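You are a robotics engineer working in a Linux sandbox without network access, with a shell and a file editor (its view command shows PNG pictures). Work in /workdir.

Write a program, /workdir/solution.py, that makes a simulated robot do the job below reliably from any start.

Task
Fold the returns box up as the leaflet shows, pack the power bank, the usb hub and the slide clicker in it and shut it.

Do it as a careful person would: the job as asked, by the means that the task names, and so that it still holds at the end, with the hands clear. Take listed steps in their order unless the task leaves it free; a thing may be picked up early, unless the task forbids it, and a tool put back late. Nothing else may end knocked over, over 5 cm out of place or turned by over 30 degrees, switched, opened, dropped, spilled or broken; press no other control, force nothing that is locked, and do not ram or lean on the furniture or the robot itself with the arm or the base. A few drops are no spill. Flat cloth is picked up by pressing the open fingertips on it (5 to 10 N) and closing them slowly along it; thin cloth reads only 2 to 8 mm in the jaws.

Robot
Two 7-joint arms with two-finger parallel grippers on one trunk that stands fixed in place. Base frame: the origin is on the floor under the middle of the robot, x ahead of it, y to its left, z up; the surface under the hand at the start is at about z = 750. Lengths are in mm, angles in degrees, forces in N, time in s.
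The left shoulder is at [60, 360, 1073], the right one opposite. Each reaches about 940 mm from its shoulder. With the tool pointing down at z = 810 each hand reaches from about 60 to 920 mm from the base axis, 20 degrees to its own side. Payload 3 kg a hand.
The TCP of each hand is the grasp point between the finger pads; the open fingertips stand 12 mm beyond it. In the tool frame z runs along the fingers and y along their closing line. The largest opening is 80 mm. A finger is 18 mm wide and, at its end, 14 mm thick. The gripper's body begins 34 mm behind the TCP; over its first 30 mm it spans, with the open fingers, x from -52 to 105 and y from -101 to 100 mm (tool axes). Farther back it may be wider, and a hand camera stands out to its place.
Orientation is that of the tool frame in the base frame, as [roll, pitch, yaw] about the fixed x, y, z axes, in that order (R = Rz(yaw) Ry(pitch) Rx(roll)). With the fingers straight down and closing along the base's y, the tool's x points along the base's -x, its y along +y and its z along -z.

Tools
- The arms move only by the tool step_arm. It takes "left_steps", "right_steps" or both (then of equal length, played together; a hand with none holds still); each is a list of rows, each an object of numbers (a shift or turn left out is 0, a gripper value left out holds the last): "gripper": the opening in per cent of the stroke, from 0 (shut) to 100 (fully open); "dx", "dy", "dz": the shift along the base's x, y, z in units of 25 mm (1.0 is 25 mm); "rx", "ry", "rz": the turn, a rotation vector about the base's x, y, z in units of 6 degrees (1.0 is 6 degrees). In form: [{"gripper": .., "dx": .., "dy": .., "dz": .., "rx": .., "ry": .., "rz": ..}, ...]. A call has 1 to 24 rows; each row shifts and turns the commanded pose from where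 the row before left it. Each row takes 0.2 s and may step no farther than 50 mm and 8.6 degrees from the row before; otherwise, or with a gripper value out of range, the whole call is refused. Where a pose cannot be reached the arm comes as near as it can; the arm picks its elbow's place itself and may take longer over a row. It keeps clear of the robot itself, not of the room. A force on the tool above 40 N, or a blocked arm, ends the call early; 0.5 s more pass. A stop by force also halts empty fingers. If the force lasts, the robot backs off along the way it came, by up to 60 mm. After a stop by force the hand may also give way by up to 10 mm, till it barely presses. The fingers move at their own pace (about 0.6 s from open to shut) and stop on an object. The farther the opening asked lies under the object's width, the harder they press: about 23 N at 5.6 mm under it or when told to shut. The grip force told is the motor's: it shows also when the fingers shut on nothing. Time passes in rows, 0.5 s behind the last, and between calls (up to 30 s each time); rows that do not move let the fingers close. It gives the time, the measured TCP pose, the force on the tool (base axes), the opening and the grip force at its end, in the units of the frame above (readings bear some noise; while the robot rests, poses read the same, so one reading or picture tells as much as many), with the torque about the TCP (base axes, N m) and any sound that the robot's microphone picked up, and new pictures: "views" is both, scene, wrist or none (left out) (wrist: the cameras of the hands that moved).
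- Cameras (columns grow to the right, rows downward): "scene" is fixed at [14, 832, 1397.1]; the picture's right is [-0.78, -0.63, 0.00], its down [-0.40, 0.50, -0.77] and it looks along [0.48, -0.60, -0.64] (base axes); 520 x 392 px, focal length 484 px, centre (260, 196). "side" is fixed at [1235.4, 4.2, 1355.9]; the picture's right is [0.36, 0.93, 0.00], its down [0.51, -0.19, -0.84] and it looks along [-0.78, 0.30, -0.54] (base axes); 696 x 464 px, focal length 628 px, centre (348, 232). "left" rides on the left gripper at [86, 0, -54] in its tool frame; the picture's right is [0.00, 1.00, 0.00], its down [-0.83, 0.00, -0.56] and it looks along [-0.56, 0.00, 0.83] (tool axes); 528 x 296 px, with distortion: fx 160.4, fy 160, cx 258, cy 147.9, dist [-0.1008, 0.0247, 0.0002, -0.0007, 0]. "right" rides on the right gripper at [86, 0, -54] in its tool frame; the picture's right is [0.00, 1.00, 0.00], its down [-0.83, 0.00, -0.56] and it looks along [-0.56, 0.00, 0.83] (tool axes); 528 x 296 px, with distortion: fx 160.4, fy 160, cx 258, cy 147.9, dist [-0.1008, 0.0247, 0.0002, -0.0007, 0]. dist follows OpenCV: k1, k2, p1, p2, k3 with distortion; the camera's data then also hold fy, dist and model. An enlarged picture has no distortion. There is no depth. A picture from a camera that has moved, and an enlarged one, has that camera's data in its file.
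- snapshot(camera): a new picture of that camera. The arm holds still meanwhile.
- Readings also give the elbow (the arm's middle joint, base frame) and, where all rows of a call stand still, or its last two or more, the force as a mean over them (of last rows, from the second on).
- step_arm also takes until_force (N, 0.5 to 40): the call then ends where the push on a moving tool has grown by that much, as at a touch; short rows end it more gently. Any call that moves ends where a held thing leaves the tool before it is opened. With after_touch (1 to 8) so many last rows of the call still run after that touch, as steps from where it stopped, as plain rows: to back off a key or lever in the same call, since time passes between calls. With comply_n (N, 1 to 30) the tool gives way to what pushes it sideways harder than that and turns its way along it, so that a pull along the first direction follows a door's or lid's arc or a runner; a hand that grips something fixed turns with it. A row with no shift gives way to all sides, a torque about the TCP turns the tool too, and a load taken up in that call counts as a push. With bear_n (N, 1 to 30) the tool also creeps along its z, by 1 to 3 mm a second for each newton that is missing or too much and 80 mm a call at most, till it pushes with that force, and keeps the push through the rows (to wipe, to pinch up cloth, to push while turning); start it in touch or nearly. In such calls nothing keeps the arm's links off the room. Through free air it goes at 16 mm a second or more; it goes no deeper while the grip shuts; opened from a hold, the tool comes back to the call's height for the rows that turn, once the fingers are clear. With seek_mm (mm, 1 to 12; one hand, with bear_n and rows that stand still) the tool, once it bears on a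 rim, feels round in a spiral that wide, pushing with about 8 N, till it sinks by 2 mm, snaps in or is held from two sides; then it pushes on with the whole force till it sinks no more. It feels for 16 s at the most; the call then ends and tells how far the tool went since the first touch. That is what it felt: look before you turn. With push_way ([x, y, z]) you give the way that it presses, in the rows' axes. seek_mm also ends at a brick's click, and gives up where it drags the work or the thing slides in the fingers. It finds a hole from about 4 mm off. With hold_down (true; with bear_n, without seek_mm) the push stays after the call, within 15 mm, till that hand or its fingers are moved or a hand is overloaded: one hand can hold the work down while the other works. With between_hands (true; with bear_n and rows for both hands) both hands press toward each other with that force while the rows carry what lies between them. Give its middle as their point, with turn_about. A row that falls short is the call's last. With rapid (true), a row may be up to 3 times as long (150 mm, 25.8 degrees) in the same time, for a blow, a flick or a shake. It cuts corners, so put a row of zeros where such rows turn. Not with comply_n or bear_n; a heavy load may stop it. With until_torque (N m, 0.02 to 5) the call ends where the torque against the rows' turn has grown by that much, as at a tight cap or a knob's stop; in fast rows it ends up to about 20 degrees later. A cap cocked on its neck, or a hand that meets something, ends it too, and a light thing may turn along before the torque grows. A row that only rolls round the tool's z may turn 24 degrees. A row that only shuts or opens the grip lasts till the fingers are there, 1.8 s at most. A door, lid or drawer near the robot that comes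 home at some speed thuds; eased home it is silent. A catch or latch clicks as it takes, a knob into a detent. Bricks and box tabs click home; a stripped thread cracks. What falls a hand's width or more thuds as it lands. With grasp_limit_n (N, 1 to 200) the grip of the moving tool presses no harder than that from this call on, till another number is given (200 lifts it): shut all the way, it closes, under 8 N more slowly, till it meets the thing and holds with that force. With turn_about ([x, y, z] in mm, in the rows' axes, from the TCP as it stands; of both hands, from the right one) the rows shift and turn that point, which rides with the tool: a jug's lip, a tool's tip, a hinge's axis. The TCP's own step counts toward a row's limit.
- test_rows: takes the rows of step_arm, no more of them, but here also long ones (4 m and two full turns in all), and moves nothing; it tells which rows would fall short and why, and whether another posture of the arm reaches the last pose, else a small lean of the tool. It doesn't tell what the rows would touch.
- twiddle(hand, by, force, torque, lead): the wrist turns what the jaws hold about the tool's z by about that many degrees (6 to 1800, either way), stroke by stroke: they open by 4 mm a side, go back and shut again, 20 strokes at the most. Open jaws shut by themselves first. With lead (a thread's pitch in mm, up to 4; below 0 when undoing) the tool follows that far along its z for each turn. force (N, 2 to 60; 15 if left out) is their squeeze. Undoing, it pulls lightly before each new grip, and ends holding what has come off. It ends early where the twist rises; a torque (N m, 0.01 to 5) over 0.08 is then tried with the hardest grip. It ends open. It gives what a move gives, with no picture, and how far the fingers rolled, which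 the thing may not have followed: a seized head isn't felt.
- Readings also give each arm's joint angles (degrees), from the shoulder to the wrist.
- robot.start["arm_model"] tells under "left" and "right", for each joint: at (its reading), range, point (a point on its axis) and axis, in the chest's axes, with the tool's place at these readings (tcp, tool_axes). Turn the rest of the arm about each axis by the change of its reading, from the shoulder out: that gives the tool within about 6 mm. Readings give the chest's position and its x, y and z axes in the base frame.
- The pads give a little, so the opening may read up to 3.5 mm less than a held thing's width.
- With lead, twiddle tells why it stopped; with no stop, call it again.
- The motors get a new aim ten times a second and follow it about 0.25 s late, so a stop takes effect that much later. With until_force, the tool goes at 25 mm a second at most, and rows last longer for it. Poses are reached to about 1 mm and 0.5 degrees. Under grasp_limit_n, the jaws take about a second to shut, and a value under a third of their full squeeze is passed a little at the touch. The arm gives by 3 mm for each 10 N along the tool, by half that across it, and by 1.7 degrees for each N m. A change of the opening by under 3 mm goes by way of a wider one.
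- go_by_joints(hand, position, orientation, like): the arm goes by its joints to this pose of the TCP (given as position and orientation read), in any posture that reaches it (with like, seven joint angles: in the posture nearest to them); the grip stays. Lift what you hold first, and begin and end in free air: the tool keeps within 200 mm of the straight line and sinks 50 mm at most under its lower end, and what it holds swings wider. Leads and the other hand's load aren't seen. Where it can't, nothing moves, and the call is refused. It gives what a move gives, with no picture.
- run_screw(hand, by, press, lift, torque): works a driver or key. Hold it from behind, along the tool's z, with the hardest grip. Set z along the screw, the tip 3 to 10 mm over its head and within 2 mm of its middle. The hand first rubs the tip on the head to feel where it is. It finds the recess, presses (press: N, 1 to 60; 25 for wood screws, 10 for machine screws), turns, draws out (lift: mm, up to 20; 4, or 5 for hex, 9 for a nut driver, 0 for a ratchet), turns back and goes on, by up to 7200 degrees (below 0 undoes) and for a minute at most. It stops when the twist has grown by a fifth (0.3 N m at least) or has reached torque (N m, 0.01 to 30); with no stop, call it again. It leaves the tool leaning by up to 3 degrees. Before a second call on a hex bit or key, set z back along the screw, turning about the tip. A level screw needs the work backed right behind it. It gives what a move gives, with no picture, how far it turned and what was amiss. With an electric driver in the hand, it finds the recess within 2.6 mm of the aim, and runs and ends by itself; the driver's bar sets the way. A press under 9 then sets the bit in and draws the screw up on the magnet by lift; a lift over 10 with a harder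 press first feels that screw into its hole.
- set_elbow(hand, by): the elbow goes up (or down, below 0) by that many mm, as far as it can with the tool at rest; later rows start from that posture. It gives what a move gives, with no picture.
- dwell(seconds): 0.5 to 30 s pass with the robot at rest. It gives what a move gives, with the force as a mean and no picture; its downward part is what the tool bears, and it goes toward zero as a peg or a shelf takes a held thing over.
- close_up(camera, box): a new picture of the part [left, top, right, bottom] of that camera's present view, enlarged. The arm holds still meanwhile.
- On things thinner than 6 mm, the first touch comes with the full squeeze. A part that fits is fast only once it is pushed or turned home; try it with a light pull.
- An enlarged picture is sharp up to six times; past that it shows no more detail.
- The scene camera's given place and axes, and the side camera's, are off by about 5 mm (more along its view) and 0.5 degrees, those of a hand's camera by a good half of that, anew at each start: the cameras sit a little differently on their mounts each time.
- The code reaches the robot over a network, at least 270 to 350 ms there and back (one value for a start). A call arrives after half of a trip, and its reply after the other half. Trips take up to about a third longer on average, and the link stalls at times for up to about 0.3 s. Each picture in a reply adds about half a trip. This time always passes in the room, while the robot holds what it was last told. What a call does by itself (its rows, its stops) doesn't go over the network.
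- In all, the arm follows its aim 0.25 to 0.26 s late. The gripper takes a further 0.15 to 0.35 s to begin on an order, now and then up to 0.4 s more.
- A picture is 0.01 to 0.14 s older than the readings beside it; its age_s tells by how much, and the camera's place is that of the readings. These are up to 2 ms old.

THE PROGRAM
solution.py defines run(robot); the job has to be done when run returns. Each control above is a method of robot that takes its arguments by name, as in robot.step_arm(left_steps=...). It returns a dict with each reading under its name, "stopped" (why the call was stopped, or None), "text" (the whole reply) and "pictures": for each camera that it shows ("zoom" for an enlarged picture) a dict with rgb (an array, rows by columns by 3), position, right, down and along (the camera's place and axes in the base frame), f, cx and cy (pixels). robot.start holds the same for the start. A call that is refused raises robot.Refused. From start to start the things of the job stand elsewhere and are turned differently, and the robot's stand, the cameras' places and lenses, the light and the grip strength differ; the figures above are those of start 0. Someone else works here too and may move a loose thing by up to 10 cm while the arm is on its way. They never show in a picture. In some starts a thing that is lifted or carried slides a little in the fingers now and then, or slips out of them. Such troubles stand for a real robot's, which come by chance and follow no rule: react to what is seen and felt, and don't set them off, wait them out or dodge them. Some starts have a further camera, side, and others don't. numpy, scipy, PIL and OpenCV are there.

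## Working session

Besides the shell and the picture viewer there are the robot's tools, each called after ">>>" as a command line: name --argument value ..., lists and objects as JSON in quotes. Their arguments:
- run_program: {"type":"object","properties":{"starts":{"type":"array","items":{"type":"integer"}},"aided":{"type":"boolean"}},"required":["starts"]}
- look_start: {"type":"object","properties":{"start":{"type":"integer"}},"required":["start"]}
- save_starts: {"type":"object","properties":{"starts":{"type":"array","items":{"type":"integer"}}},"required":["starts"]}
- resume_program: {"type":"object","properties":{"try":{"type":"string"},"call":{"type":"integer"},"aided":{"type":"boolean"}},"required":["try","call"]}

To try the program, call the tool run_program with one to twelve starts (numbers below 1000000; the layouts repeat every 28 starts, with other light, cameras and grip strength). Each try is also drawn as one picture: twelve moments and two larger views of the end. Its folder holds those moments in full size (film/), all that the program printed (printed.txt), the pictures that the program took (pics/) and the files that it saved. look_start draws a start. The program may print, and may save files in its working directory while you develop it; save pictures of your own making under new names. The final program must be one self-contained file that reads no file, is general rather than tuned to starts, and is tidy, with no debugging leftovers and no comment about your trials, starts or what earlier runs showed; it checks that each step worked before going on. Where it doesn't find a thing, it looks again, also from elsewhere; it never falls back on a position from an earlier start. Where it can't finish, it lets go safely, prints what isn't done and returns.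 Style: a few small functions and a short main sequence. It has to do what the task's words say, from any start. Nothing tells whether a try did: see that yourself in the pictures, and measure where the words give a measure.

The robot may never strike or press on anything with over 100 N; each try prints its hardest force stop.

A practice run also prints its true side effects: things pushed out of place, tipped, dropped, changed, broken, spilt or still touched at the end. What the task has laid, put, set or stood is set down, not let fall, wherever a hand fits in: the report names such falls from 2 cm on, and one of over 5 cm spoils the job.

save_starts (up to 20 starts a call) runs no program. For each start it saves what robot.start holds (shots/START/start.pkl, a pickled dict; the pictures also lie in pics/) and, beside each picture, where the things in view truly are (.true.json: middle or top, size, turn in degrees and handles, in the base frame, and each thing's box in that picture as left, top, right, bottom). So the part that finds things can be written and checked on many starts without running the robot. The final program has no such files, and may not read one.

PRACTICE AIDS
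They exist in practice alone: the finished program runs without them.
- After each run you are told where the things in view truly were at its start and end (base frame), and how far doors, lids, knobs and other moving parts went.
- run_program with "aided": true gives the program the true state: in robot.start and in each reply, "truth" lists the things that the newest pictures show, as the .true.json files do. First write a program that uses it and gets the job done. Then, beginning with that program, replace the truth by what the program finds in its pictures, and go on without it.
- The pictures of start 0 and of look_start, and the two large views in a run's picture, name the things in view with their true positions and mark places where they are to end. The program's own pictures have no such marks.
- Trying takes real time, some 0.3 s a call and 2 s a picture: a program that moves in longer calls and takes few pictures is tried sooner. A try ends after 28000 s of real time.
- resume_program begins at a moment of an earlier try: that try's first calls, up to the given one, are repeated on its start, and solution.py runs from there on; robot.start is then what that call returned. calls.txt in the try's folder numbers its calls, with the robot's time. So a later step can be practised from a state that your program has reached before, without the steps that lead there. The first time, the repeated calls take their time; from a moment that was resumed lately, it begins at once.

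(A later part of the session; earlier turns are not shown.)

View /workdir/v/scenes0.png

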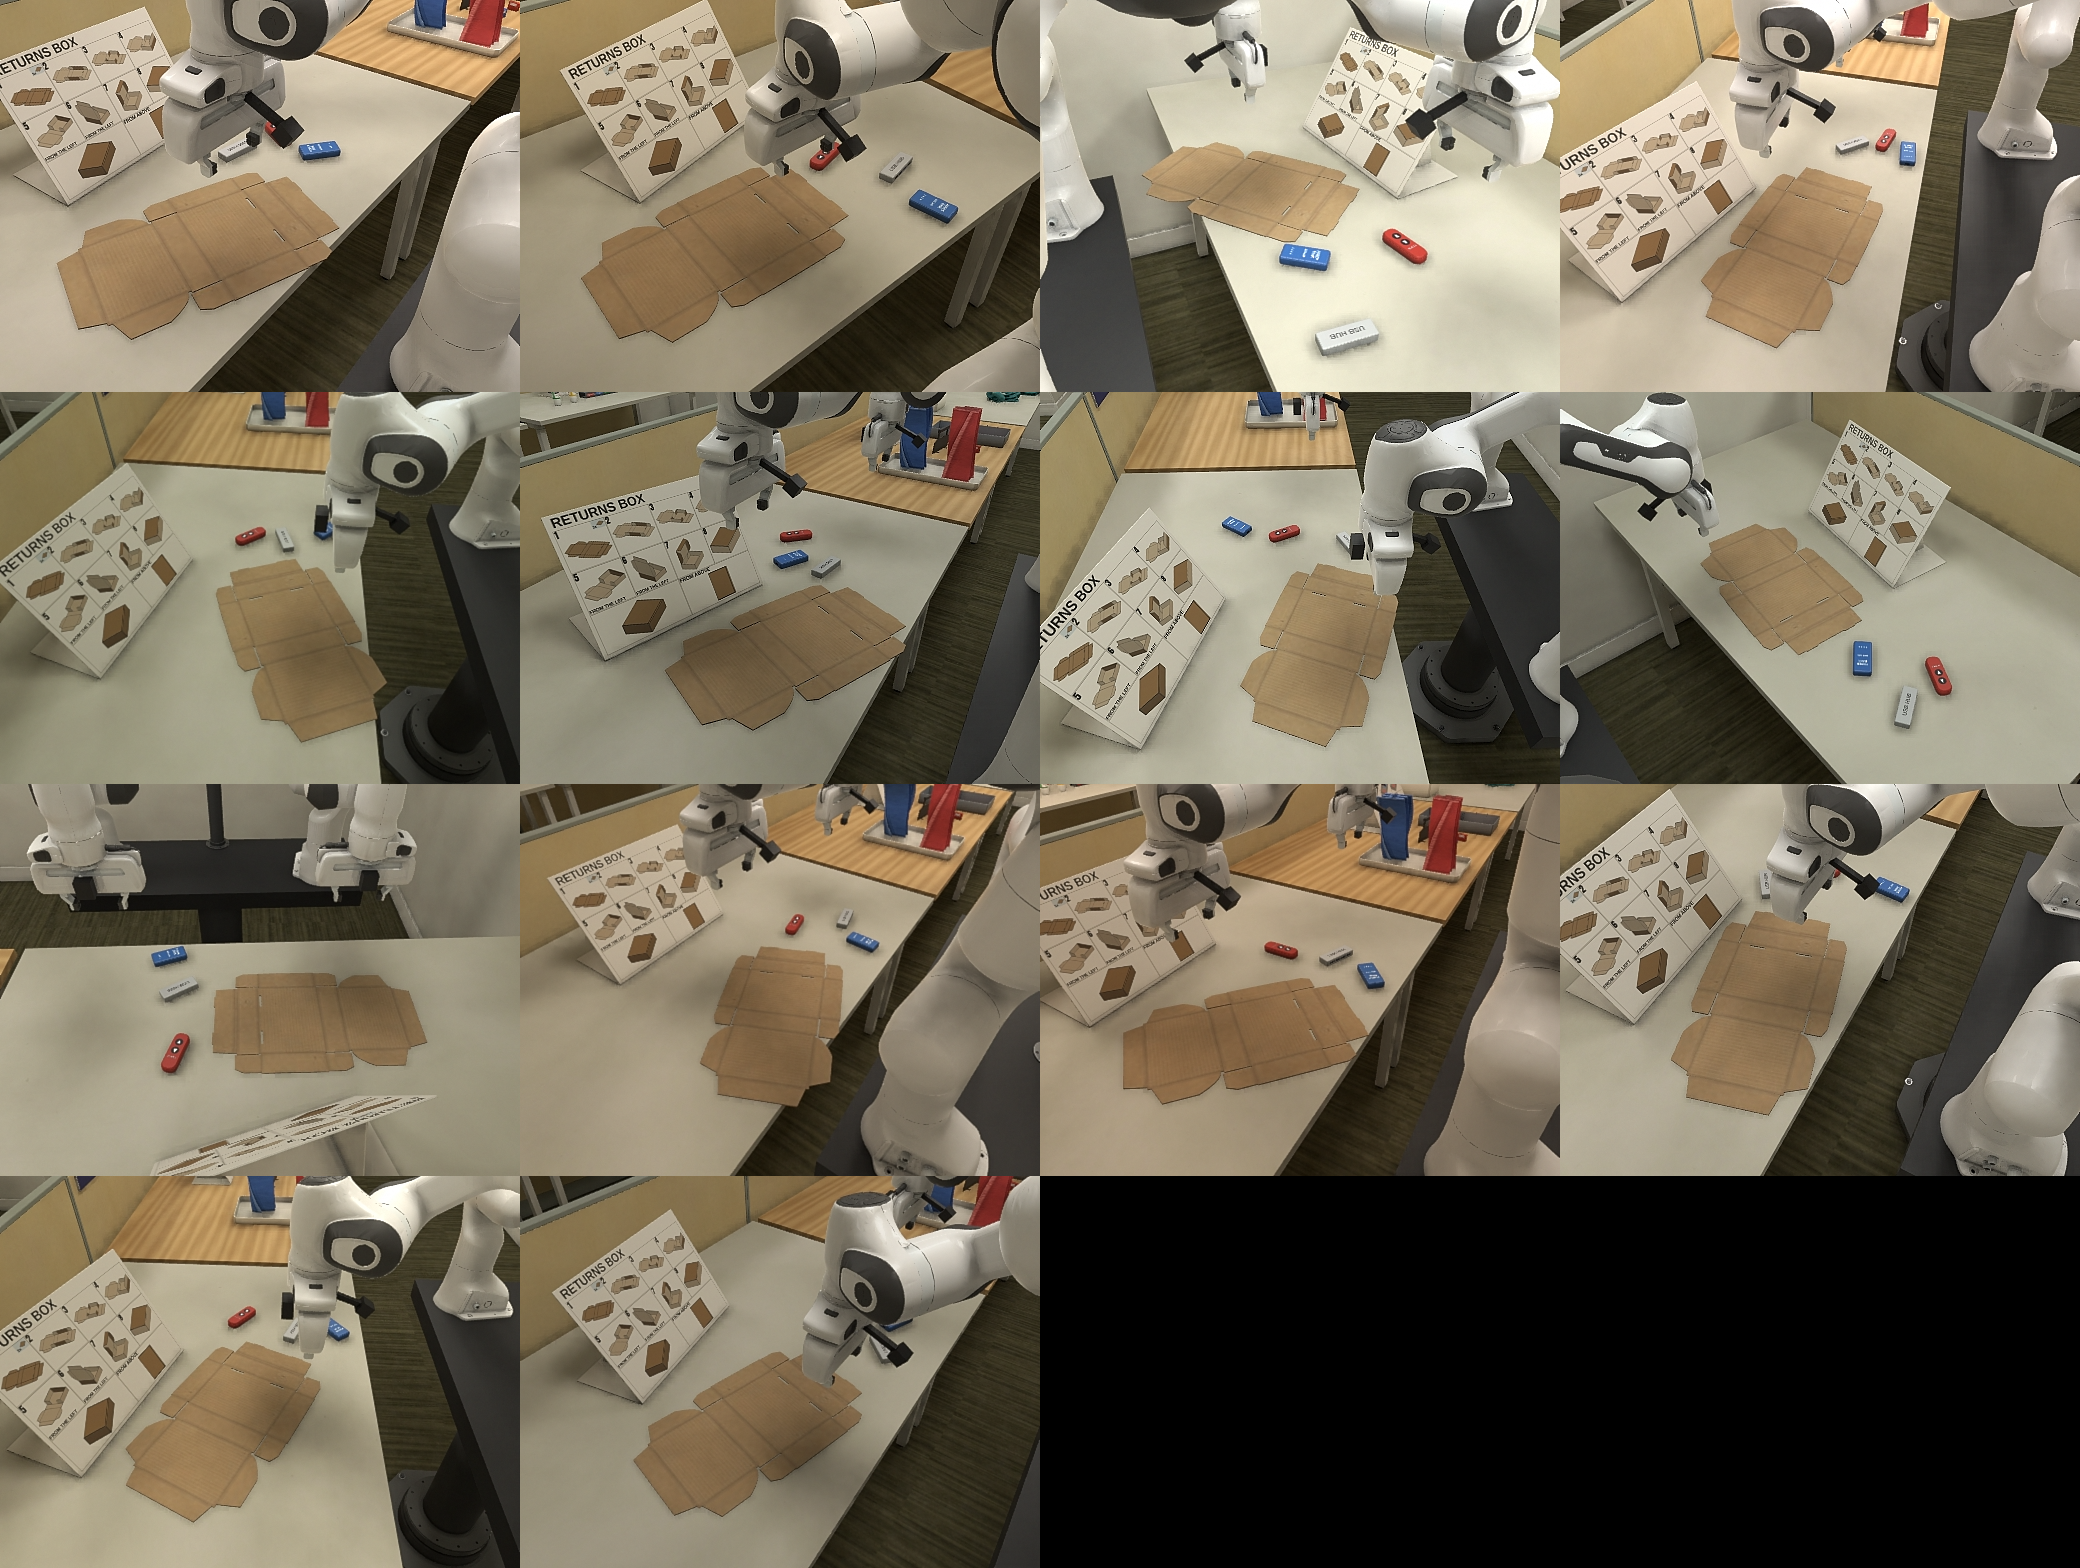

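View /workdir/v/scenes1.png

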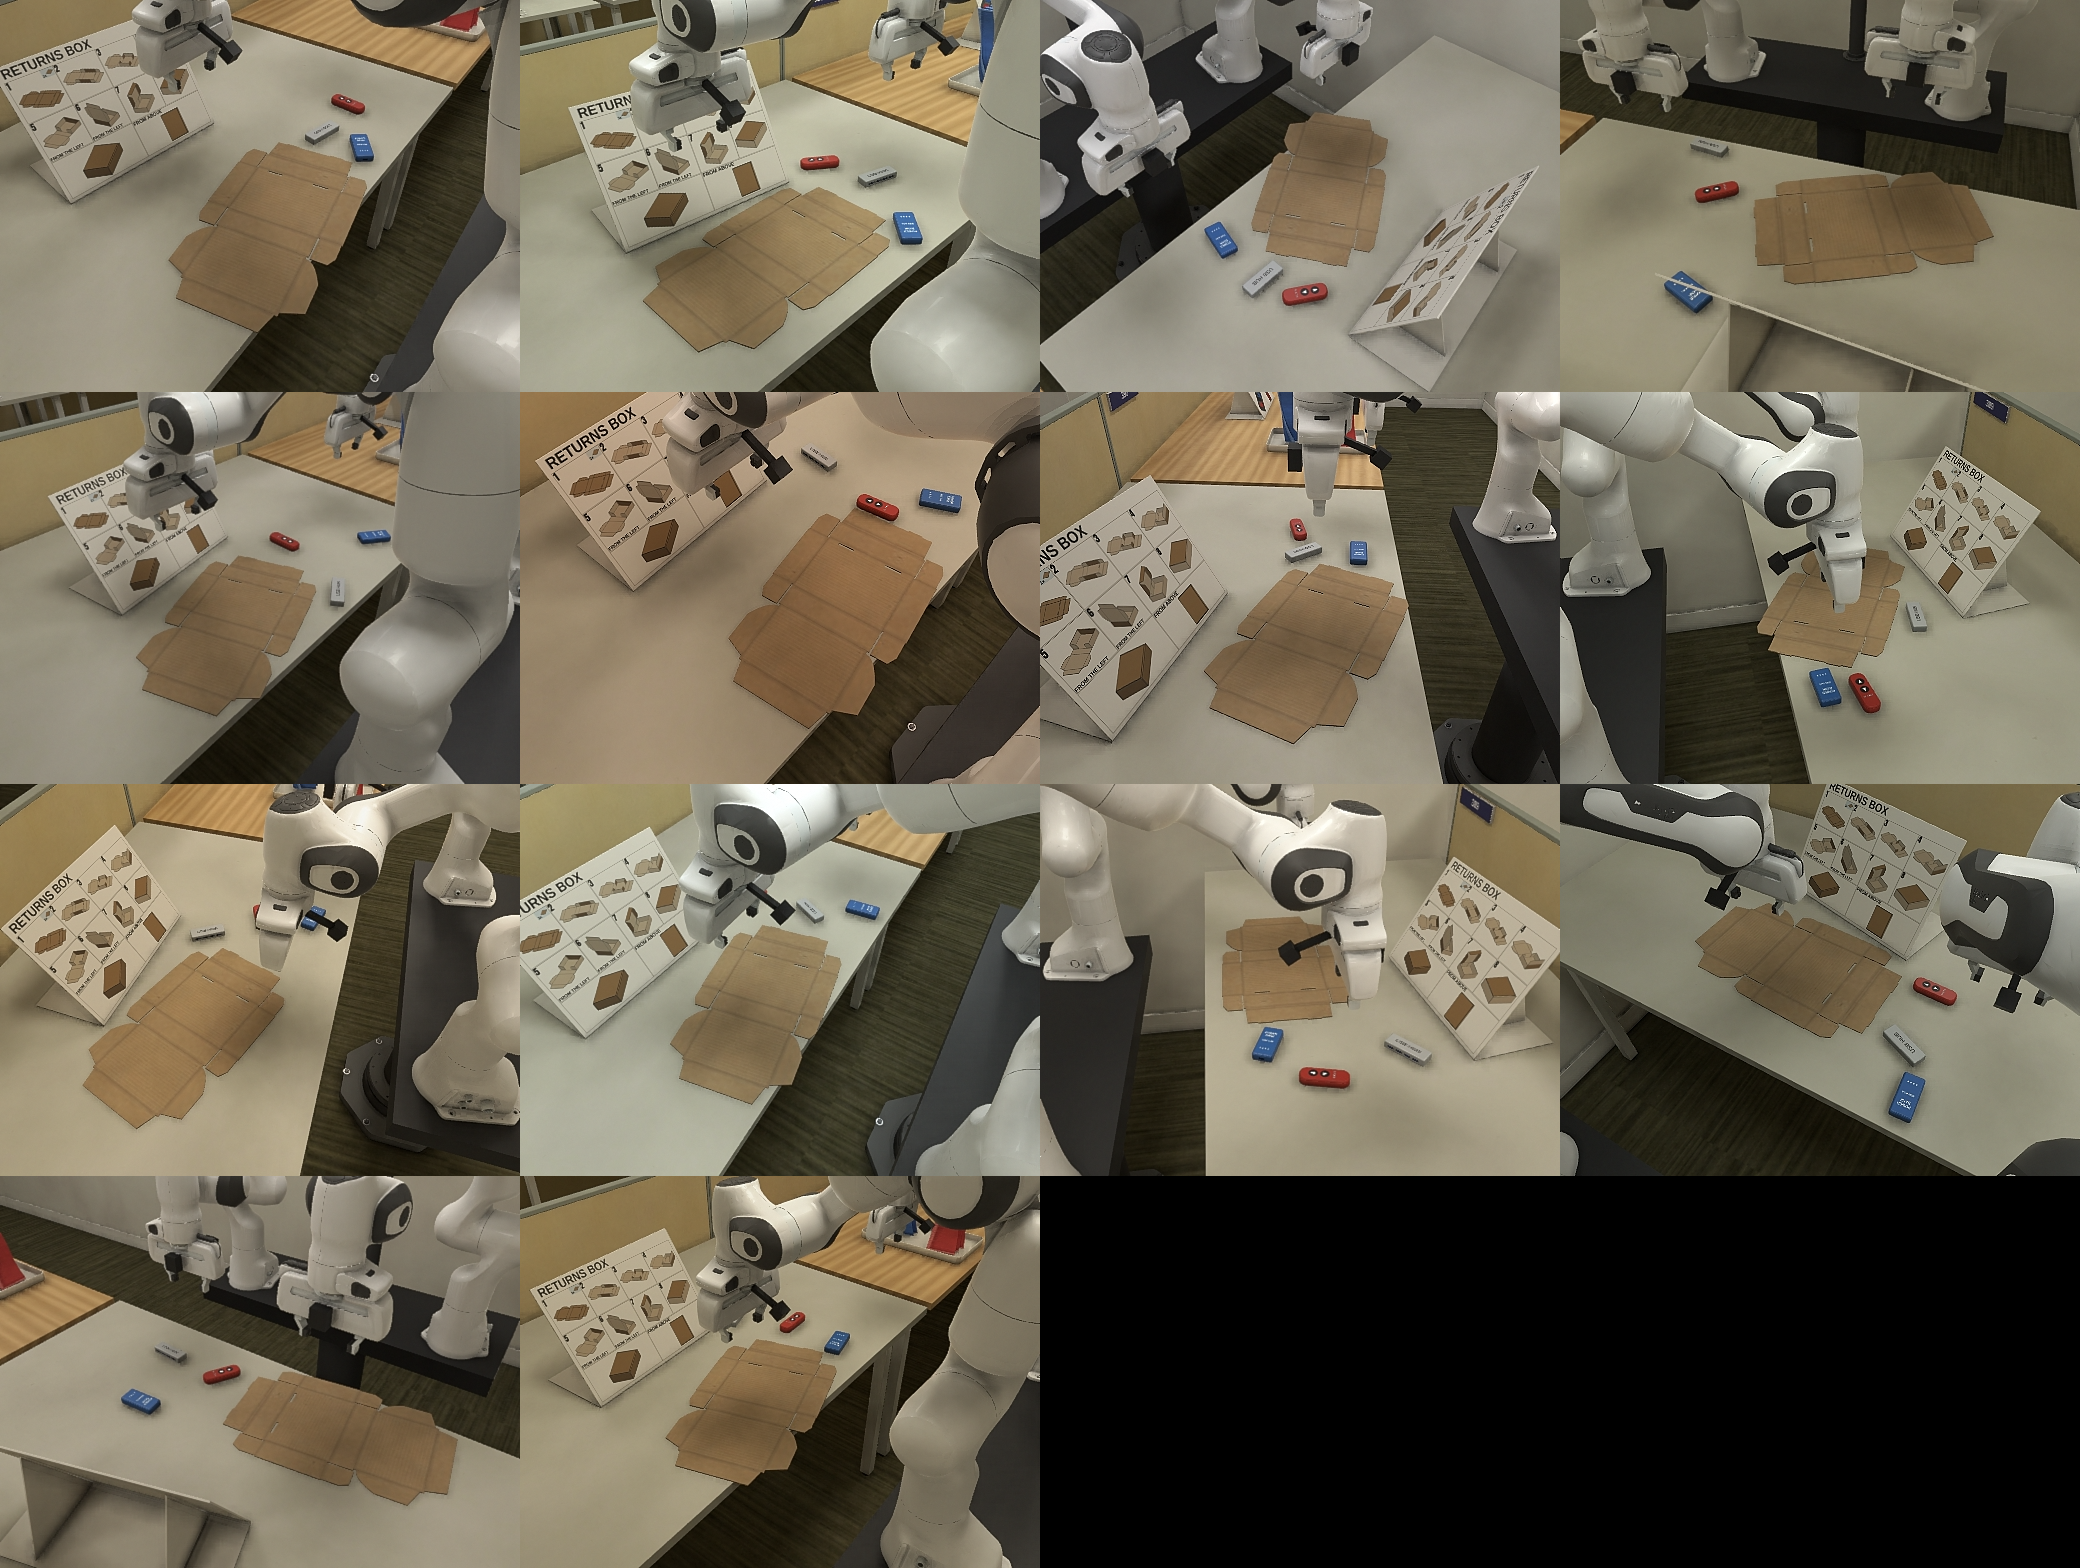

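```bash
cd /workdir && cat > solution.py <<'E'
import numpy as np, pickle
from PIL import Image
def run(robot):
    r=robot.step_arm(left_steps=[dict(dx=-1,dy=1.0,dz=0.5)]*8, views='both')
    print(r['text'])
    print(list(r))
    for i,b in enumerate([[20,90,260,270],[30,120,130,200],[110,100,230,190],[40,170,140,260],[120,150,250,240],[140,190,400,345]]):
        z=robot.close_up(camera='scene',box=b)
        print(z['text'], {k:v for k,v in z['pictures']['zoom'].items() if k!='rgb'}, z['pictures']['zoom']['rgb'].shape)
    print(robot.start.get('truth'))
E
```

```text
(no output)
```

>>> run_program --starts '[5]' --aided true

```text
start 5: the program ran to its end; ended at 6 s after 7 calls; force stops 0; side effects: none; picture: runs/003_start5/film.png
truly, at the start (base frame, mm): returns box middle [496.0, 156.0, 751.0], turned -24.0 degrees; power bank middle [696.0, -86.0, 760.0], turned 152.0 degrees; returns box inside top [497.0, 157.0, 753.0], turned -24.0 degrees; usb hub middle [595.0, -101.0, 759.0], turned 83.0 degrees; slide clicker middle [754.0, -217.0, 760.0], turned -44.0 degrees; returns box back wall middle [537.0, 249.0, 751.0], turned to -0.0 degrees (shut 90.0, open 0.0); returns box right back ear middle [653.0, 198.0, 751.0], turned to 0.0 degrees (shut 90.0, open 0.0); returns box lid middle [576.0, 338.0, 751.0], turned to 0.0 degrees (shut 90.0, open 0.0); returns box right lid wing middle [684.0, 294.0, 751.0], turned to 0.0 degrees (shut 90.0, open 0.0); leaflet middle [849.0, 226.0, 883.0], turned -106.0 degrees; returns box right side middle [612.0, 104.0, 751.0], turned to 0.0 degrees (shut 90.0, open 0.0); returns box lid flap middle [614.0, 423.0, 751.0], turned to 0.0 degrees (shut 90.0, open 0.0); returns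 box left back ear middle [421.0, 300.0, 751.0], turned to 0.0 degrees (shut 90.0, open 0.0); returns box left lid wing middle [471.0, 388.0, 751.0], turned to 0.0 degrees (shut 90.0, open 0.0); returns box left side middle [380.0, 207.0, 751.0], turned to 0.0 degrees (shut 90.0, open 0.0); returns box front wall middle [455.0, 62.0, 751.0], turned to -0.0 degrees (shut 90.0, open 0.0)
truly, at the end (base frame, mm): returns box middle [496.0, 156.0, 751.0], turned -24.0 degrees; power bank middle [696.0, -86.0, 760.0], turned 152.0 degrees; returns box inside top [497.0, 157.0, 753.0], turned -24.0 degrees; usb hub middle [595.0, -101.0, 759.0], turned 83.0 degrees; slide clicker middle [754.0, -217.0, 760.0], turned -44.0 degrees; returns box right front ear middle [571.0, 11.0, 751.0], turned to -0.0 degrees (shut 90.0, open 0.0); returns box inner wall middle [432.0, 10.0, 751.0], turned to -0.0 degrees (shut 90.0, open 0.0); returns box left lid wing middle [471.0, 388.0, 751.0], turned to 0.0 degrees (shut 90.0, open 0.0); returns box wall top middle [443.0, 36.0, 751.0], turned to -0.0 degrees (shut 90.0, open 0.0); returns box left back ear middle [421.0, 300.0, 751.0], turned to 0.0 degrees (shut 90.0, open 0.0); returns box front wall middle [455.0, 62.0, 751.0], turned to -0.0 degrees (shut 90.0, open 0.0); returns box lid middle [576.0, 338.0, 751.0], turned to 0.0 degrees (shut 90.0, open 0.0)
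truly, parts that move: returns box back wall turns from 90 (shut) to 0 (open) degrees: -0 at the start, -0 to -0 on the way, -0 at the end; returns box right back ear turns from 90 (shut) to 0 (open) degrees: 0 at the start, 0 to 0 on the way, 0 at the end; returns box lid turns from 90 (shut) to 0 (open) degrees: 0 at the start, 0 to 0 on the way, 0 at the end; returns box right lid wing turns from 90 (shut) to 0 (open) degrees: 0 at the start, 0 to 0 on the way, 0 at the end; returns box right side turns from 90 (shut) to 0 (open) degrees: 0 at the start, 0 to 0 on the way, 0 at the end; returns box lid flap turns from 90 (shut) to 0 (open) degrees: 0 at the start, 0 to 0 on the way, 0 at the end; returns box left back ear turns from 90 (shut) to 0 (open) degrees: 0 at the start, 0 to 0 on the way, 0 at the end; returns box left lid wing turns from 90 (shut) to 0 (open) degrees: 0 at the start, 0 to 0 on the way, 0 at the end
57.0, 753.0], 'size': [176.0, 116.0], 'yaw': -24.0}, {'name': 'usb hub', 'centre': [595.0, -101.0, 759.0], 'size': [96.0, 34.0, 19.0], 'yaw': 83.0, 'tilt': 0, 'foot_top_z': [750.0, 769.0]}, {'name': 'slide clicker', 'centre': [754.0, -217.0, 760.0], 'size': [36.0, 100.0, 20.0], 'yaw': -44.0, 'tilt': 0, 'foot_top_z': [750.0, 770.0]}, {'name': 'returns box back wall', 'centre': [537.0, 249.0, 751.0], 'moves': 'turns', 'axis': [0.92, -0.4, 0.0], 'pivot': [527.0, 226.0, 751.0], 'now': -0.0, 'shut_open': [90.0, 0.0]}, {'name': 'returns box right back ear', 'centre': [653.0, 198.0, 751.0], 'handles': [[658.0, 219.0, 751.0]], 'moves': 'turns', 'axis': [0.92, -0.4, 0.0], 'pivot': [642.0, 171.0, 751.0], 'now': 0.0, 'shut_open': [90.0, 0.0]}, {'name': 'returns box lid', 'centre': [576.0, 338.0, 751.0], 'moves': 'turns', 'axis': [0.92, -0.4, 0.0], 'pivot':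 [547.0, 272.0, 751.0], 'now': 0.0, 'shut_open': [90.0, 0.0]}, {'name': 'returns box right lid wing', 'centre': [684.0, 294.0, 751.0], 'handles': [[703.0, 299.0, 751.0]], 'moves': 'turns', 'axis': [-0.4, -0.92, 0.0], 'pivot': [665.0, 299.0, 751.0], 'now': 0.0, 'shut_open': [90.0, 0.0]}, {'name': 'leaflet', 'centre': [849.0, 226.0, 883.0], 'size': [420.0, 193.0, 265.0], 'yaw': -106.0, 'tilt': 0, 'foot_top_z': [750.0, 1015.0]}, {'name': 'returns box right side', 'centre': [612.0, 104.0, 751.0], 'moves': 'turns', 'axis': [-0.4, -0.92, 0.0], 'pivot': [589.0, 115.0, 751.0], 'now': 0.0, 'shut_open': [90.0, 0.0]}, {'name': 'returns box lid flap', 'centre': [614.0, 423.0, 751.0], 'handles': [[619.0, 435.0, 751.0]], 'moves': 'turns', 'axis': [0.92, -0.4, 0.0], 'pivot': [605.0, 403.0, 751.0], 'now': 0.0, 'shut_open': [90.0, 0.0]}, {'name': 'returns box left back ear', 'centre': [421.0, 300.0, 751.0], 'handles': [[439.0, 316.0, 751.0]], 'moves': 'turns', 'axis': [0.92, -0.4, 0.0], 'pivot': [409.0, 274.0, 751.0], 'now': 0.0, 'shut_open': [90.0, 0.0]}, {'name': 'returns box left lid wing', 'centre': [471.0, 388.0, 751.0], 'handles': [[462.0, 405.0, 751.0]], 'moves': 'turns', 'axis': [0.4, 0.92, 0.0], 'pivot': [488.0, 377.0, 751.0], 'now': 0.0, 'shut_open': [90.0, 0.0]}, {'name': 'returns box left side', 'centre': [380.0, 207.0, 751.0], 'moves': 'turns', 'axis': [0.4, 0.92, 0.0], 'pivot': [403.0, 196.0, 751.0], 'now': 0.0, 'shut_open': [90.0, 0.0]}, {'name': 'returns box front wall', 'centre': [455.0, 62.0, 751.0], 'moves': 'turns', 'axis': [-0.92, 0.4, 0.0], 'pivot': [465.0, 85.0, 751.0], 'now': -0.0, 'shut_open': [90.0, 0.0]}]
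```

```bash
cd /workdir && ls -R runs | head -60; head -c 3500 runs/003_start5/printed.txt; cat runs/003_start5/calls.txt
```

```text
runs:
003_start5

runs/003_start5:
calls.txt
film
film.png
pics
printed.txt
solution.py

runs/003_start5/film:
00_0s.png
01_0s.png
02_0s.png
03_2s.png
04_2s.png
05_2s.png
06_2s.png
07_2s.png
08_2s.png
09_6s.png
10_6s.png
11_6s.png

runs/003_start5/pics:
000_left.json
000_left.png
000_right.json
000_right.png
000_scene.json
000_scene.png
000_side.json
000_side.png
001_left.json
001_left.png
001_scene.json
001_scene.png
002_zoom.json
002_zoom.png
003_zoom.json
003_zoom.png
004_zoom.json
004_zoom.png
005_zoom.json
005_zoom.png
006_zoom.json
006_zoom.png
007_zoom.json
007_zoom.png
clock: 2.4
left_position: [398.1, 446.6, 1148.2]
left_orientation: [-179.8, 0.2, 179.9]
left_wrist_force: [-0.5, -1.6, 0.2]
left_wrist_torque: [0.03, 0.06, -0.02]
left_opening: 79.8
left_grasp_force: 0.0
left_joint angles: [-2.9, -39.1, -9.2, 143.0, -5.8, 75.6, -8.8]
left_elbow: [-74.8, 367.1, 1366.5]
right_position: [545.0, -280.4, 1006.1]
right_orientation: [-180.0, 0.0, 180.0]
right_wrist_force: [0.3, 0.1, -0.4]
right_wrist_torque: [0.05, -0.02, 0.0]
right_opening: 79.9
right_grasp_force: 0.1
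right_joint angles: [4.9, -5.0, 4.4, 134.6, 0.5, 50.4, 9.0]
right_elbow: [110.5, -347.0, 1394.6]
left joints allow a turn about the tool's z of: [260.0, -190.0]
chest position: [0.3, -0.2, 1072.9]
chest axes: [[1.0, 0.0001, -0.0003], [-0.0001, 1.0, 0.0001], [0.0003, -0.0001, 1.0]]
['stopped', 'text', 'clock', 'left_position', 'left_orientation', 'left_wrist_force', 'left_wrist_torque', 'left_opening', 'left_grasp_force', 'left_joint angles', 'left_elbow', 'right_position', 'right_orientation', 'right_wrist_force', 'right_wrist_torque', 'right_opening', 'right_grasp_force', 'right_joint angles', 'right_elbow', "left joints allow a turn about the tool's z of", 'chest position', 'chest axes', 'truth', 'pictures']
2.17 times; it has an f, cx and cy of its own {'position': array([ 175. ,  836.8, 1366.6]), 'right': array([-0.8567, -0.5158,  0.    ]), 'down': array([-0.2863,  0.4756, -0.8318]), 'along': array([ 0.4291, -0.7126, -0.5551]), 'f': 952.8, 'cx': 520.0, 'cy': 230.7, 'age_s': 0.028} (392, 520, 3)
4.90 times; it has an f, cx and cy of its own {'position': array([ 175. ,  836.8, 1366.6]), 'right': array([-0.8567, -0.5158,  0.    ]), 'down': array([-0.2863,  0.4756, -0.8318]), 'along': array([ 0.4291, -0.7126, -0.5551]), 'f': 2154.9, 'cx': 1142.0, 'cy': 372.4, 'age_s': 0.017} (392, 520, 3)
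4.33 times; it has an f, cx and cy of its own {'position': array([ 175. ,  836.8, 1366.6]), 'right': array([-0.8567, -0.5158,  0.    ]), 'down': array([-0.2863,  0.4756, -0.8318]), 'along': array([ 0.4291, -0.7126, -0.5551]), 'f': 1905.7, 'cx': 650.0, 'cy': 417.0, 'age_s': 0.022} (392, 520, 3)
4.36 times; it has an f, cx and cy of its own {'position': array([ 175. ,  836.8, 1366.6]), 'right': array([-0.8567, -0.5158,  0.    ]), 'down': array([-0.2863,  0.4756, -0.8318]), 'along': array([ 0.4291, -0.7126, -0.5551]), 'f': 1915.5, 'cx': 1000.4, 'cy': 113.2, 'age_s': 0.034} (392, 520, 3)
4.00 times; it has an f, cx and cy of its own {'position': array([ 175. ,  836.8, 1366.6]), 'right': array([-0.8567, -0.5158,  0.    ]), 'down': array([-0.2863,  0.4756, -0.8318]), 'along': array([ 0.4291, -0.7126, -0.5551]), 'f': 1759.1, 'cx': 560.0, 'cy': 200.0, 'age_s': 0.023} (392, 520, 3)
2.00 times; it has an f, cx and cy of its own {'position': array([ 175. ,  836.8, 1366.6]), 'right': array([-0.8567, -0.5158,  0.    ]), 'down': array([-0.2863,  0.4756, -0.8318]), 'along': array([ 0.4291, -0.7126, -0.5551]), 'f': 879.6, 'cx': 240.0, 'cy': 53.0, 'age_s': 0.042} (392, 520, 3)
[{'name': 'returns box', 'centre': [496.0, 156.0, 751.0], 'size': [203.0, 153.0, 3.0], 'yaw': -24.0, 'tilt': 0, 'foot_top_z': [750.0, 753.0]}, {'name': 'power bank', 'centre': [696.0, -86.0, 760.0], 'size': [44.0, 92.0, 20.0], 'yaw': 152.0, 'tilt': 0, 'foot_top_z': [750.0, 770.0]}, {'name': 'returns box inside', 'top': [497.0, 157.0, 753.0], 'size': [176.0, 116.0], 'yaw': -24.0}, {'name': 'usb hub', 'centre': [595.0, -101.0, 759.0], 'size': [96.0, 34.0, 19.0], 'yaw': 83.0, 'tilt': 0, 'foot_top_z': [750.0,1 2.4 s step_arm
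2 3.2 s close_up
3 3.7 s close_up
4 4.2 s close_up
5 4.8 s close_up
6 5.3 s close_up
7 5.9 s close_up
```

```bash
cd /workdir && cat > mont.py <<'E'
import sys
from PIL import Image, ImageDraw
# mont.py out cols scale files...
out,cols,sc=sys.argv[1],int(sys.argv[2]),float(sys.argv[3])
fs=sys.argv[4:]
ims=[Image.open(f).convert('RGB') for f in fs]
ims=[i.resize((int(i.width*sc),int(i.height*sc)),Image.LANCZOS) for i in ims]
w=max(i.width for i in ims);h=max(i.height for i in ims)
rows=(len(ims)+cols-1)//cols
W=Image.new('RGB',(w*cols,h*rows))
for k,i in enumerate(ims):
    ImageDraw.Draw(i).text((3,3),fs[k].split('/')[-1][:-4],fill=(255,0,255))
    W.paste(i,((k%cols)*w,(k//cols)*h))
W.save(out)
E
python3 mont.py v/a.png 2 1.6 runs/003_start5/pics/00[2-7]_zoom.png
```

```text
(no output)
```

View /workdir/v/a.png

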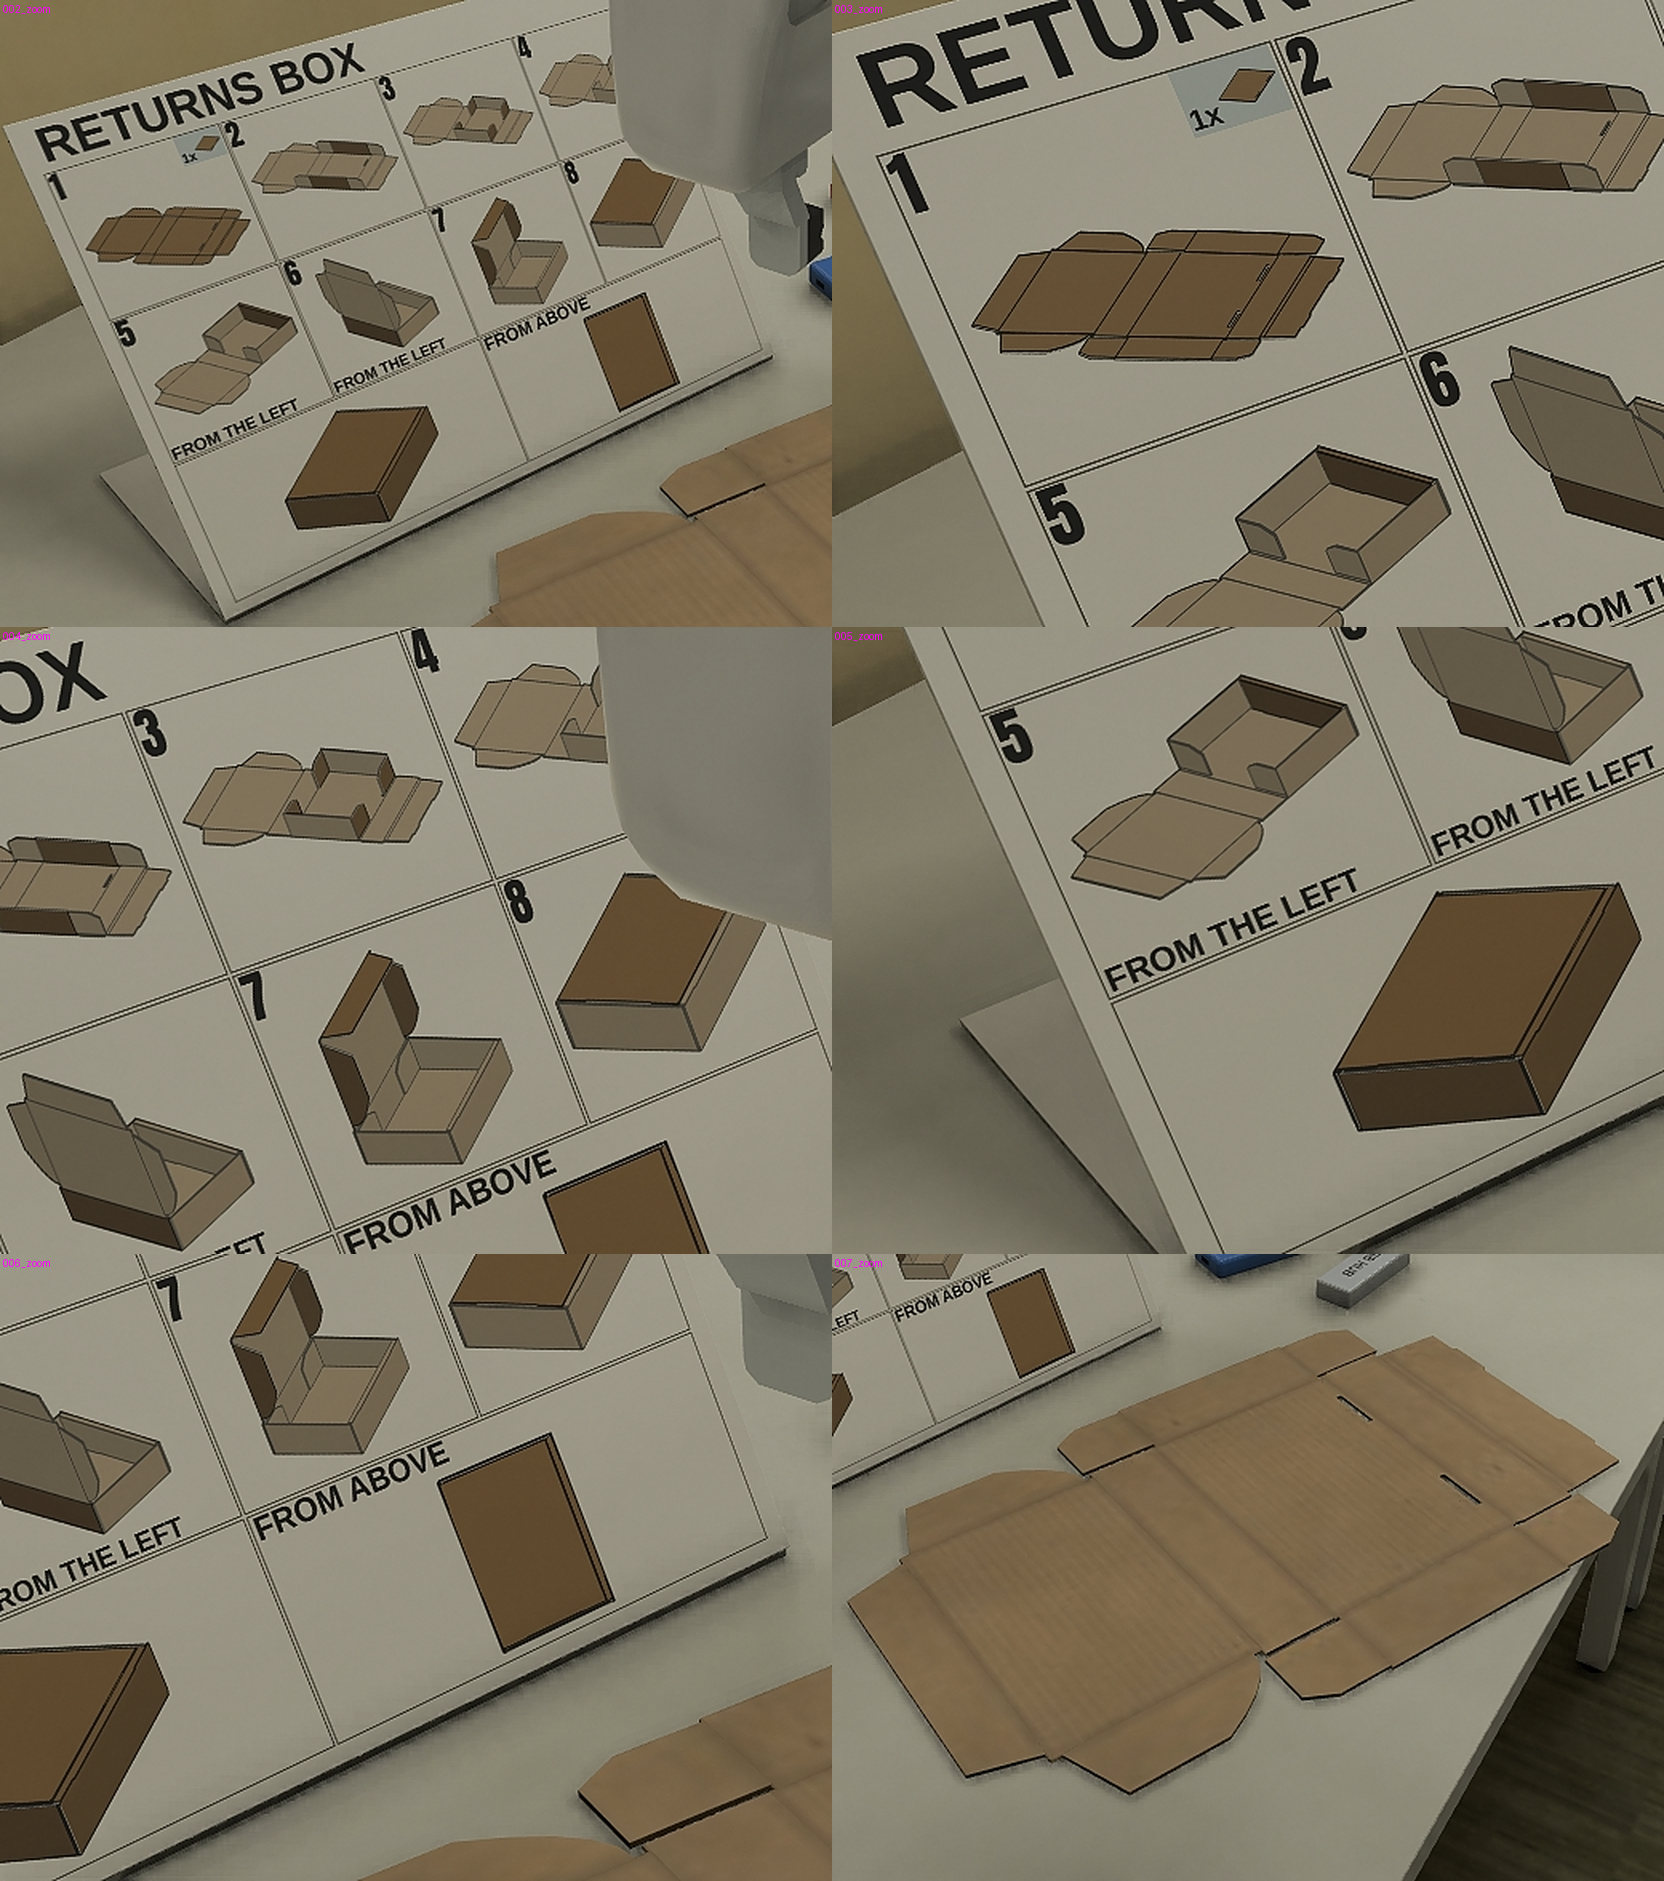

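```bash
cd /workdir && cat > geo.py <<'E'
import pickle,json,glob,os,numpy as np
from collections import defaultdict
D=defaultdict(lambda:defaultdict(list))
for s in range(28):
    th={}
    for f in glob.glob(f'shots/{s}/pics/*.true.json'):
        for t in json.load(open(f))['things']: th[t['name']]=t
    b=th['returns box'];c=np.array(b['centre'][:2])
    d=np.array(th['returns box lid']['centre'][:2])-c
    yaw=np.arctan2(d[1],d[0])-np.pi/2
    R=np.array([[np.cos(yaw),np.sin(yaw)],[-np.sin(yaw),np.cos(yaw)]])
    for n,t in th.items():
        if n.startswith('returns box '):
            for k in('centre','pivot','top'):
                if k in t: D[n][k].append(R@(np.array(t[k][:2])-c))
            if 'handles' in t: D[n]['h'].append(R@(np.array(t['handles'][0][:2])-c))
            if 'axis' in t: D[n]['axis'].append(R@(np.array(t['axis'][:2])))
    loc={n[:5]:np.round(R@(np.array(th[n]['centre'][:2])-c)).tolist() for n in('power bank','usb hub','slide clicker','leaflet') if n in th}
    print(s,c,round(np.degrees(yaw),1),loc)
for n in D:
    print(n,len(D[n]['centre']),{k:np.round(np.mean(v,0),1).tolist() for k,v in D[n].items() if len(v)})
E
python3 geo.py
```

```text
0 [491. 329.] -21.4 {'power': [135.0, -298.0], 'usb h': [236.0, -135.0], 'slide': [248.0, -253.0]}
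1 [649. 244.] -2.6 {'power': [-186.0, -334.0], 'usb h': [-50.0, -368.0], 'slide': [77.0, -271.0]}
2 [494. 263.] 40.7 {'power': [-182.0, -175.0], 'usb h': [-321.0, -313.0], 'slide': [-67.0, -334.0]}
3 [518. 137.] -8.3 {'power': [-145.0, -348.0], 'usb h': [13.0, -322.0], 'slide': [-69.0, -383.0], 'leafl': [310.0, 135.0]}
4 [618.  61.] 23.7 {'power': [-237.0, -271.0], 'usb h': [-92.0, -267.0], 'slide': [-1.0, -310.0]}
5 [496. 156.] -23.7 {'power': [280.0, -141.0], 'usb h': [194.0, -195.0], 'slide': [386.0, -238.0], 'leafl': [295.0, 206.0]}
6 [576. 181.] -21.2 {'power': [385.0, -250.0], 'usb h': [31.0, -287.0], 'slide': [230.0, -268.0]}
7 [705. 333.] -4.3 {'power': [16.0, -284.0], 'usb h': [11.0, -441.0], 'slide': [125.0, -423.0]}
8 [704. 194.] -0.9 {'power': [-218.0, -315.0], 'usb h': [-95.0, -276.0], 'slide': [99.0, -265.0]}
9 [448. 176.] 24.6 {'power': [-202.0, -247.0], 'usb h': [-146.0, -367.0], 'slide': [9.0, -306.0]}
10 [512. 229.] -40.7 {'power': [94.0, -281.0], 'usb h': [211.0, -236.0], 'slide': [285.0, -102.0]}
11 [575. 242.] 15.4 {'power': [-227.0, -329.0], 'usb h': [93.0, -278.0], 'slide': [-40.0, -382.0]}
12 [679.  92.] -24.6 {'power': [-93.0, -340.0], 'usb h': [-2.0, -283.0], 'slide': [157.0, -266.0]}
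13 [676.  99.] -14.5 {'power': [24.0, -454.0], 'usb h': [-27.0, -333.0], 'slide': [149.0, -454.0]}
14 [505. 108.] 11.3 {'power': [-100.0, -240.0], 'usb h': [8.0, -261.0], 'slide': [-13.0, -416.0], 'leafl': [441.0, -20.0]}
15 [534. 132.] 2.3 {'power': [-149.0, -182.0], 'usb h': [15.0, -308.0], 'slide': [159.0, -262.0], 'leafl': [282.0, 45.0]}
16 [601. 120.] 29.1 {'power': [-204.0, -182.0], 'usb h': [-80.0, -261.0], 'slide': [19.0, -278.0]}
17 [621. 165.] 24.6 {'power': [149.0, -313.0], 'usb h': [-302.0, -293.0], 'slide': [-126.0, -267.0]}
18 [527. 183.] 20.0 {'power': [-244.0, -416.0], 'usb h': [-204.0, -119.0], 'slide': [-5.0, -291.0], 'leafl': [298.0, -76.0]}
19 [464. 112.] 10.4 {'power': [-64.0, -301.0], 'usb h': [249.0, -281.0], 'slide': [49.0, -205.0], 'leafl': [437.0, 48.0]}
20 [553.  96.] -22.1 {'power': [21.0, -263.0], 'usb h': [150.0, -205.0], 'slide': [217.0, -307.0]}
21 [572.  77.] -29.5 {'power': [61.0, -263.0], 'usb h': [203.0, 24.0], 'slide': [140.0, -255.0]}
22 [627. 332.] -18.7 {'power': [-49.0, -431.0], 'usb h': [164.0, -201.0], 'slide': [79.0, -343.0]}
23 [585. 135.] 11.3 {'power': [-155.0, -337.0], 'usb h': [-14.0, -282.0], 'slide': [175.0, -292.0]}
24 [517. 209.] -1.4 {'power': [-56.0, -269.0], 'usb h': [229.0, -322.0], 'slide': [45.0, -383.0]}
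25 [696. 160.] -3.7 {'power': [-179.0, -328.0], 'usb h': [-78.0, -273.0], 'slide': [89.0, -268.0]}
26 [570. 178.] 8.9 {'power': [118.0, -396.0], 'usb h': [-84.0, -446.0], 'slide': [-56.0, -268.0]}
27 [568. 173.] 18.4 {'power': [-122.0, -230.0], 'usb h': [193.0, -269.0], 'slide': [25.0, -290.0]}
returns box inside 0 {'top': [-0.2, 1.8]}
returns box left side 25 {'centre': [-127.2, 0.1], 'pivot': [-101.7, 0.2], 'axis': [0.0, 1.0]}
returns box left back ear 24 {'centre': [-126.9, 101.9], 'pivot': [-127.7, 73.3], 'h': [-116.7, 123.8], 'axis': [1.0, -0.0]}
returns box back wall 28 {'centre': [0.0, 102.3], 'pivot': [-0.0, 76.6], 'axis': [1.0, -0.0]}
returns box left front ear 17 {'centre': [-127.1, -102.3], 'pivot': [-127.8, -72.9], 'h': [-117.0, -125.0], 'axis': [-1.0, 0.0]}
returns box left lid wing 23 {'centre': [-116.4, 202.6], 'pivot': [-96.9, 199.4], 'h': [-131.9, 214.5], 'axis': [0.0, 1.0]}
returns box lid 28 {'centre': [0.0, 199.2], 'pivot': [0.0, 127.7], 'axis': [1.0, -0.0]}
returns box front wall 25 {'centre': [-0.2, -102.2], 'pivot': [-0.1, -76.5], 'axis': [-1.0, 0.0]}
returns box right front ear 13 {'centre': [126.9, -102.6], 'pivot': [127.7, -73.2], 'h': [122.6, -125.4], 'axis': [-1.0, 0.0]}
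returns box wall top 18 {'centre': [-0.2, -131.2], 'pivot': [-0.2, -127.6], 'axis': [-1.0, 0.0]}
returns box inner wall 21 {'centre': [-0.2, -159.5], 'pivot': [-0.3, -134.4], 'h': [-0.2, -176.6], 'axis': [-1.0, 0.0]}
returns box right side 25 {'centre': [127.1, -0.1], 'pivot': [101.5, 0.1], 'axis': [-0.0, -1.0]}
returns box right back ear 23 {'centre': [127.0, 101.7], 'pivot': [127.8, 73.0], 'h': [122.8, 123.6], 'axis': [1.0, -0.0]}
returns box right lid wing 19 {'centre': [116.6, 202.4], 'pivot': [97.1, 199.1], 'h': [132.1, 214.3], 'axis': [-0.0, -1.0]}
returns box lid flap 13 {'centre': [0.1, 291.7], 'pivot': [0.0, 270.6], 'h': [0.2, 305.7], 'axis': [1.0, 0.0]}
```

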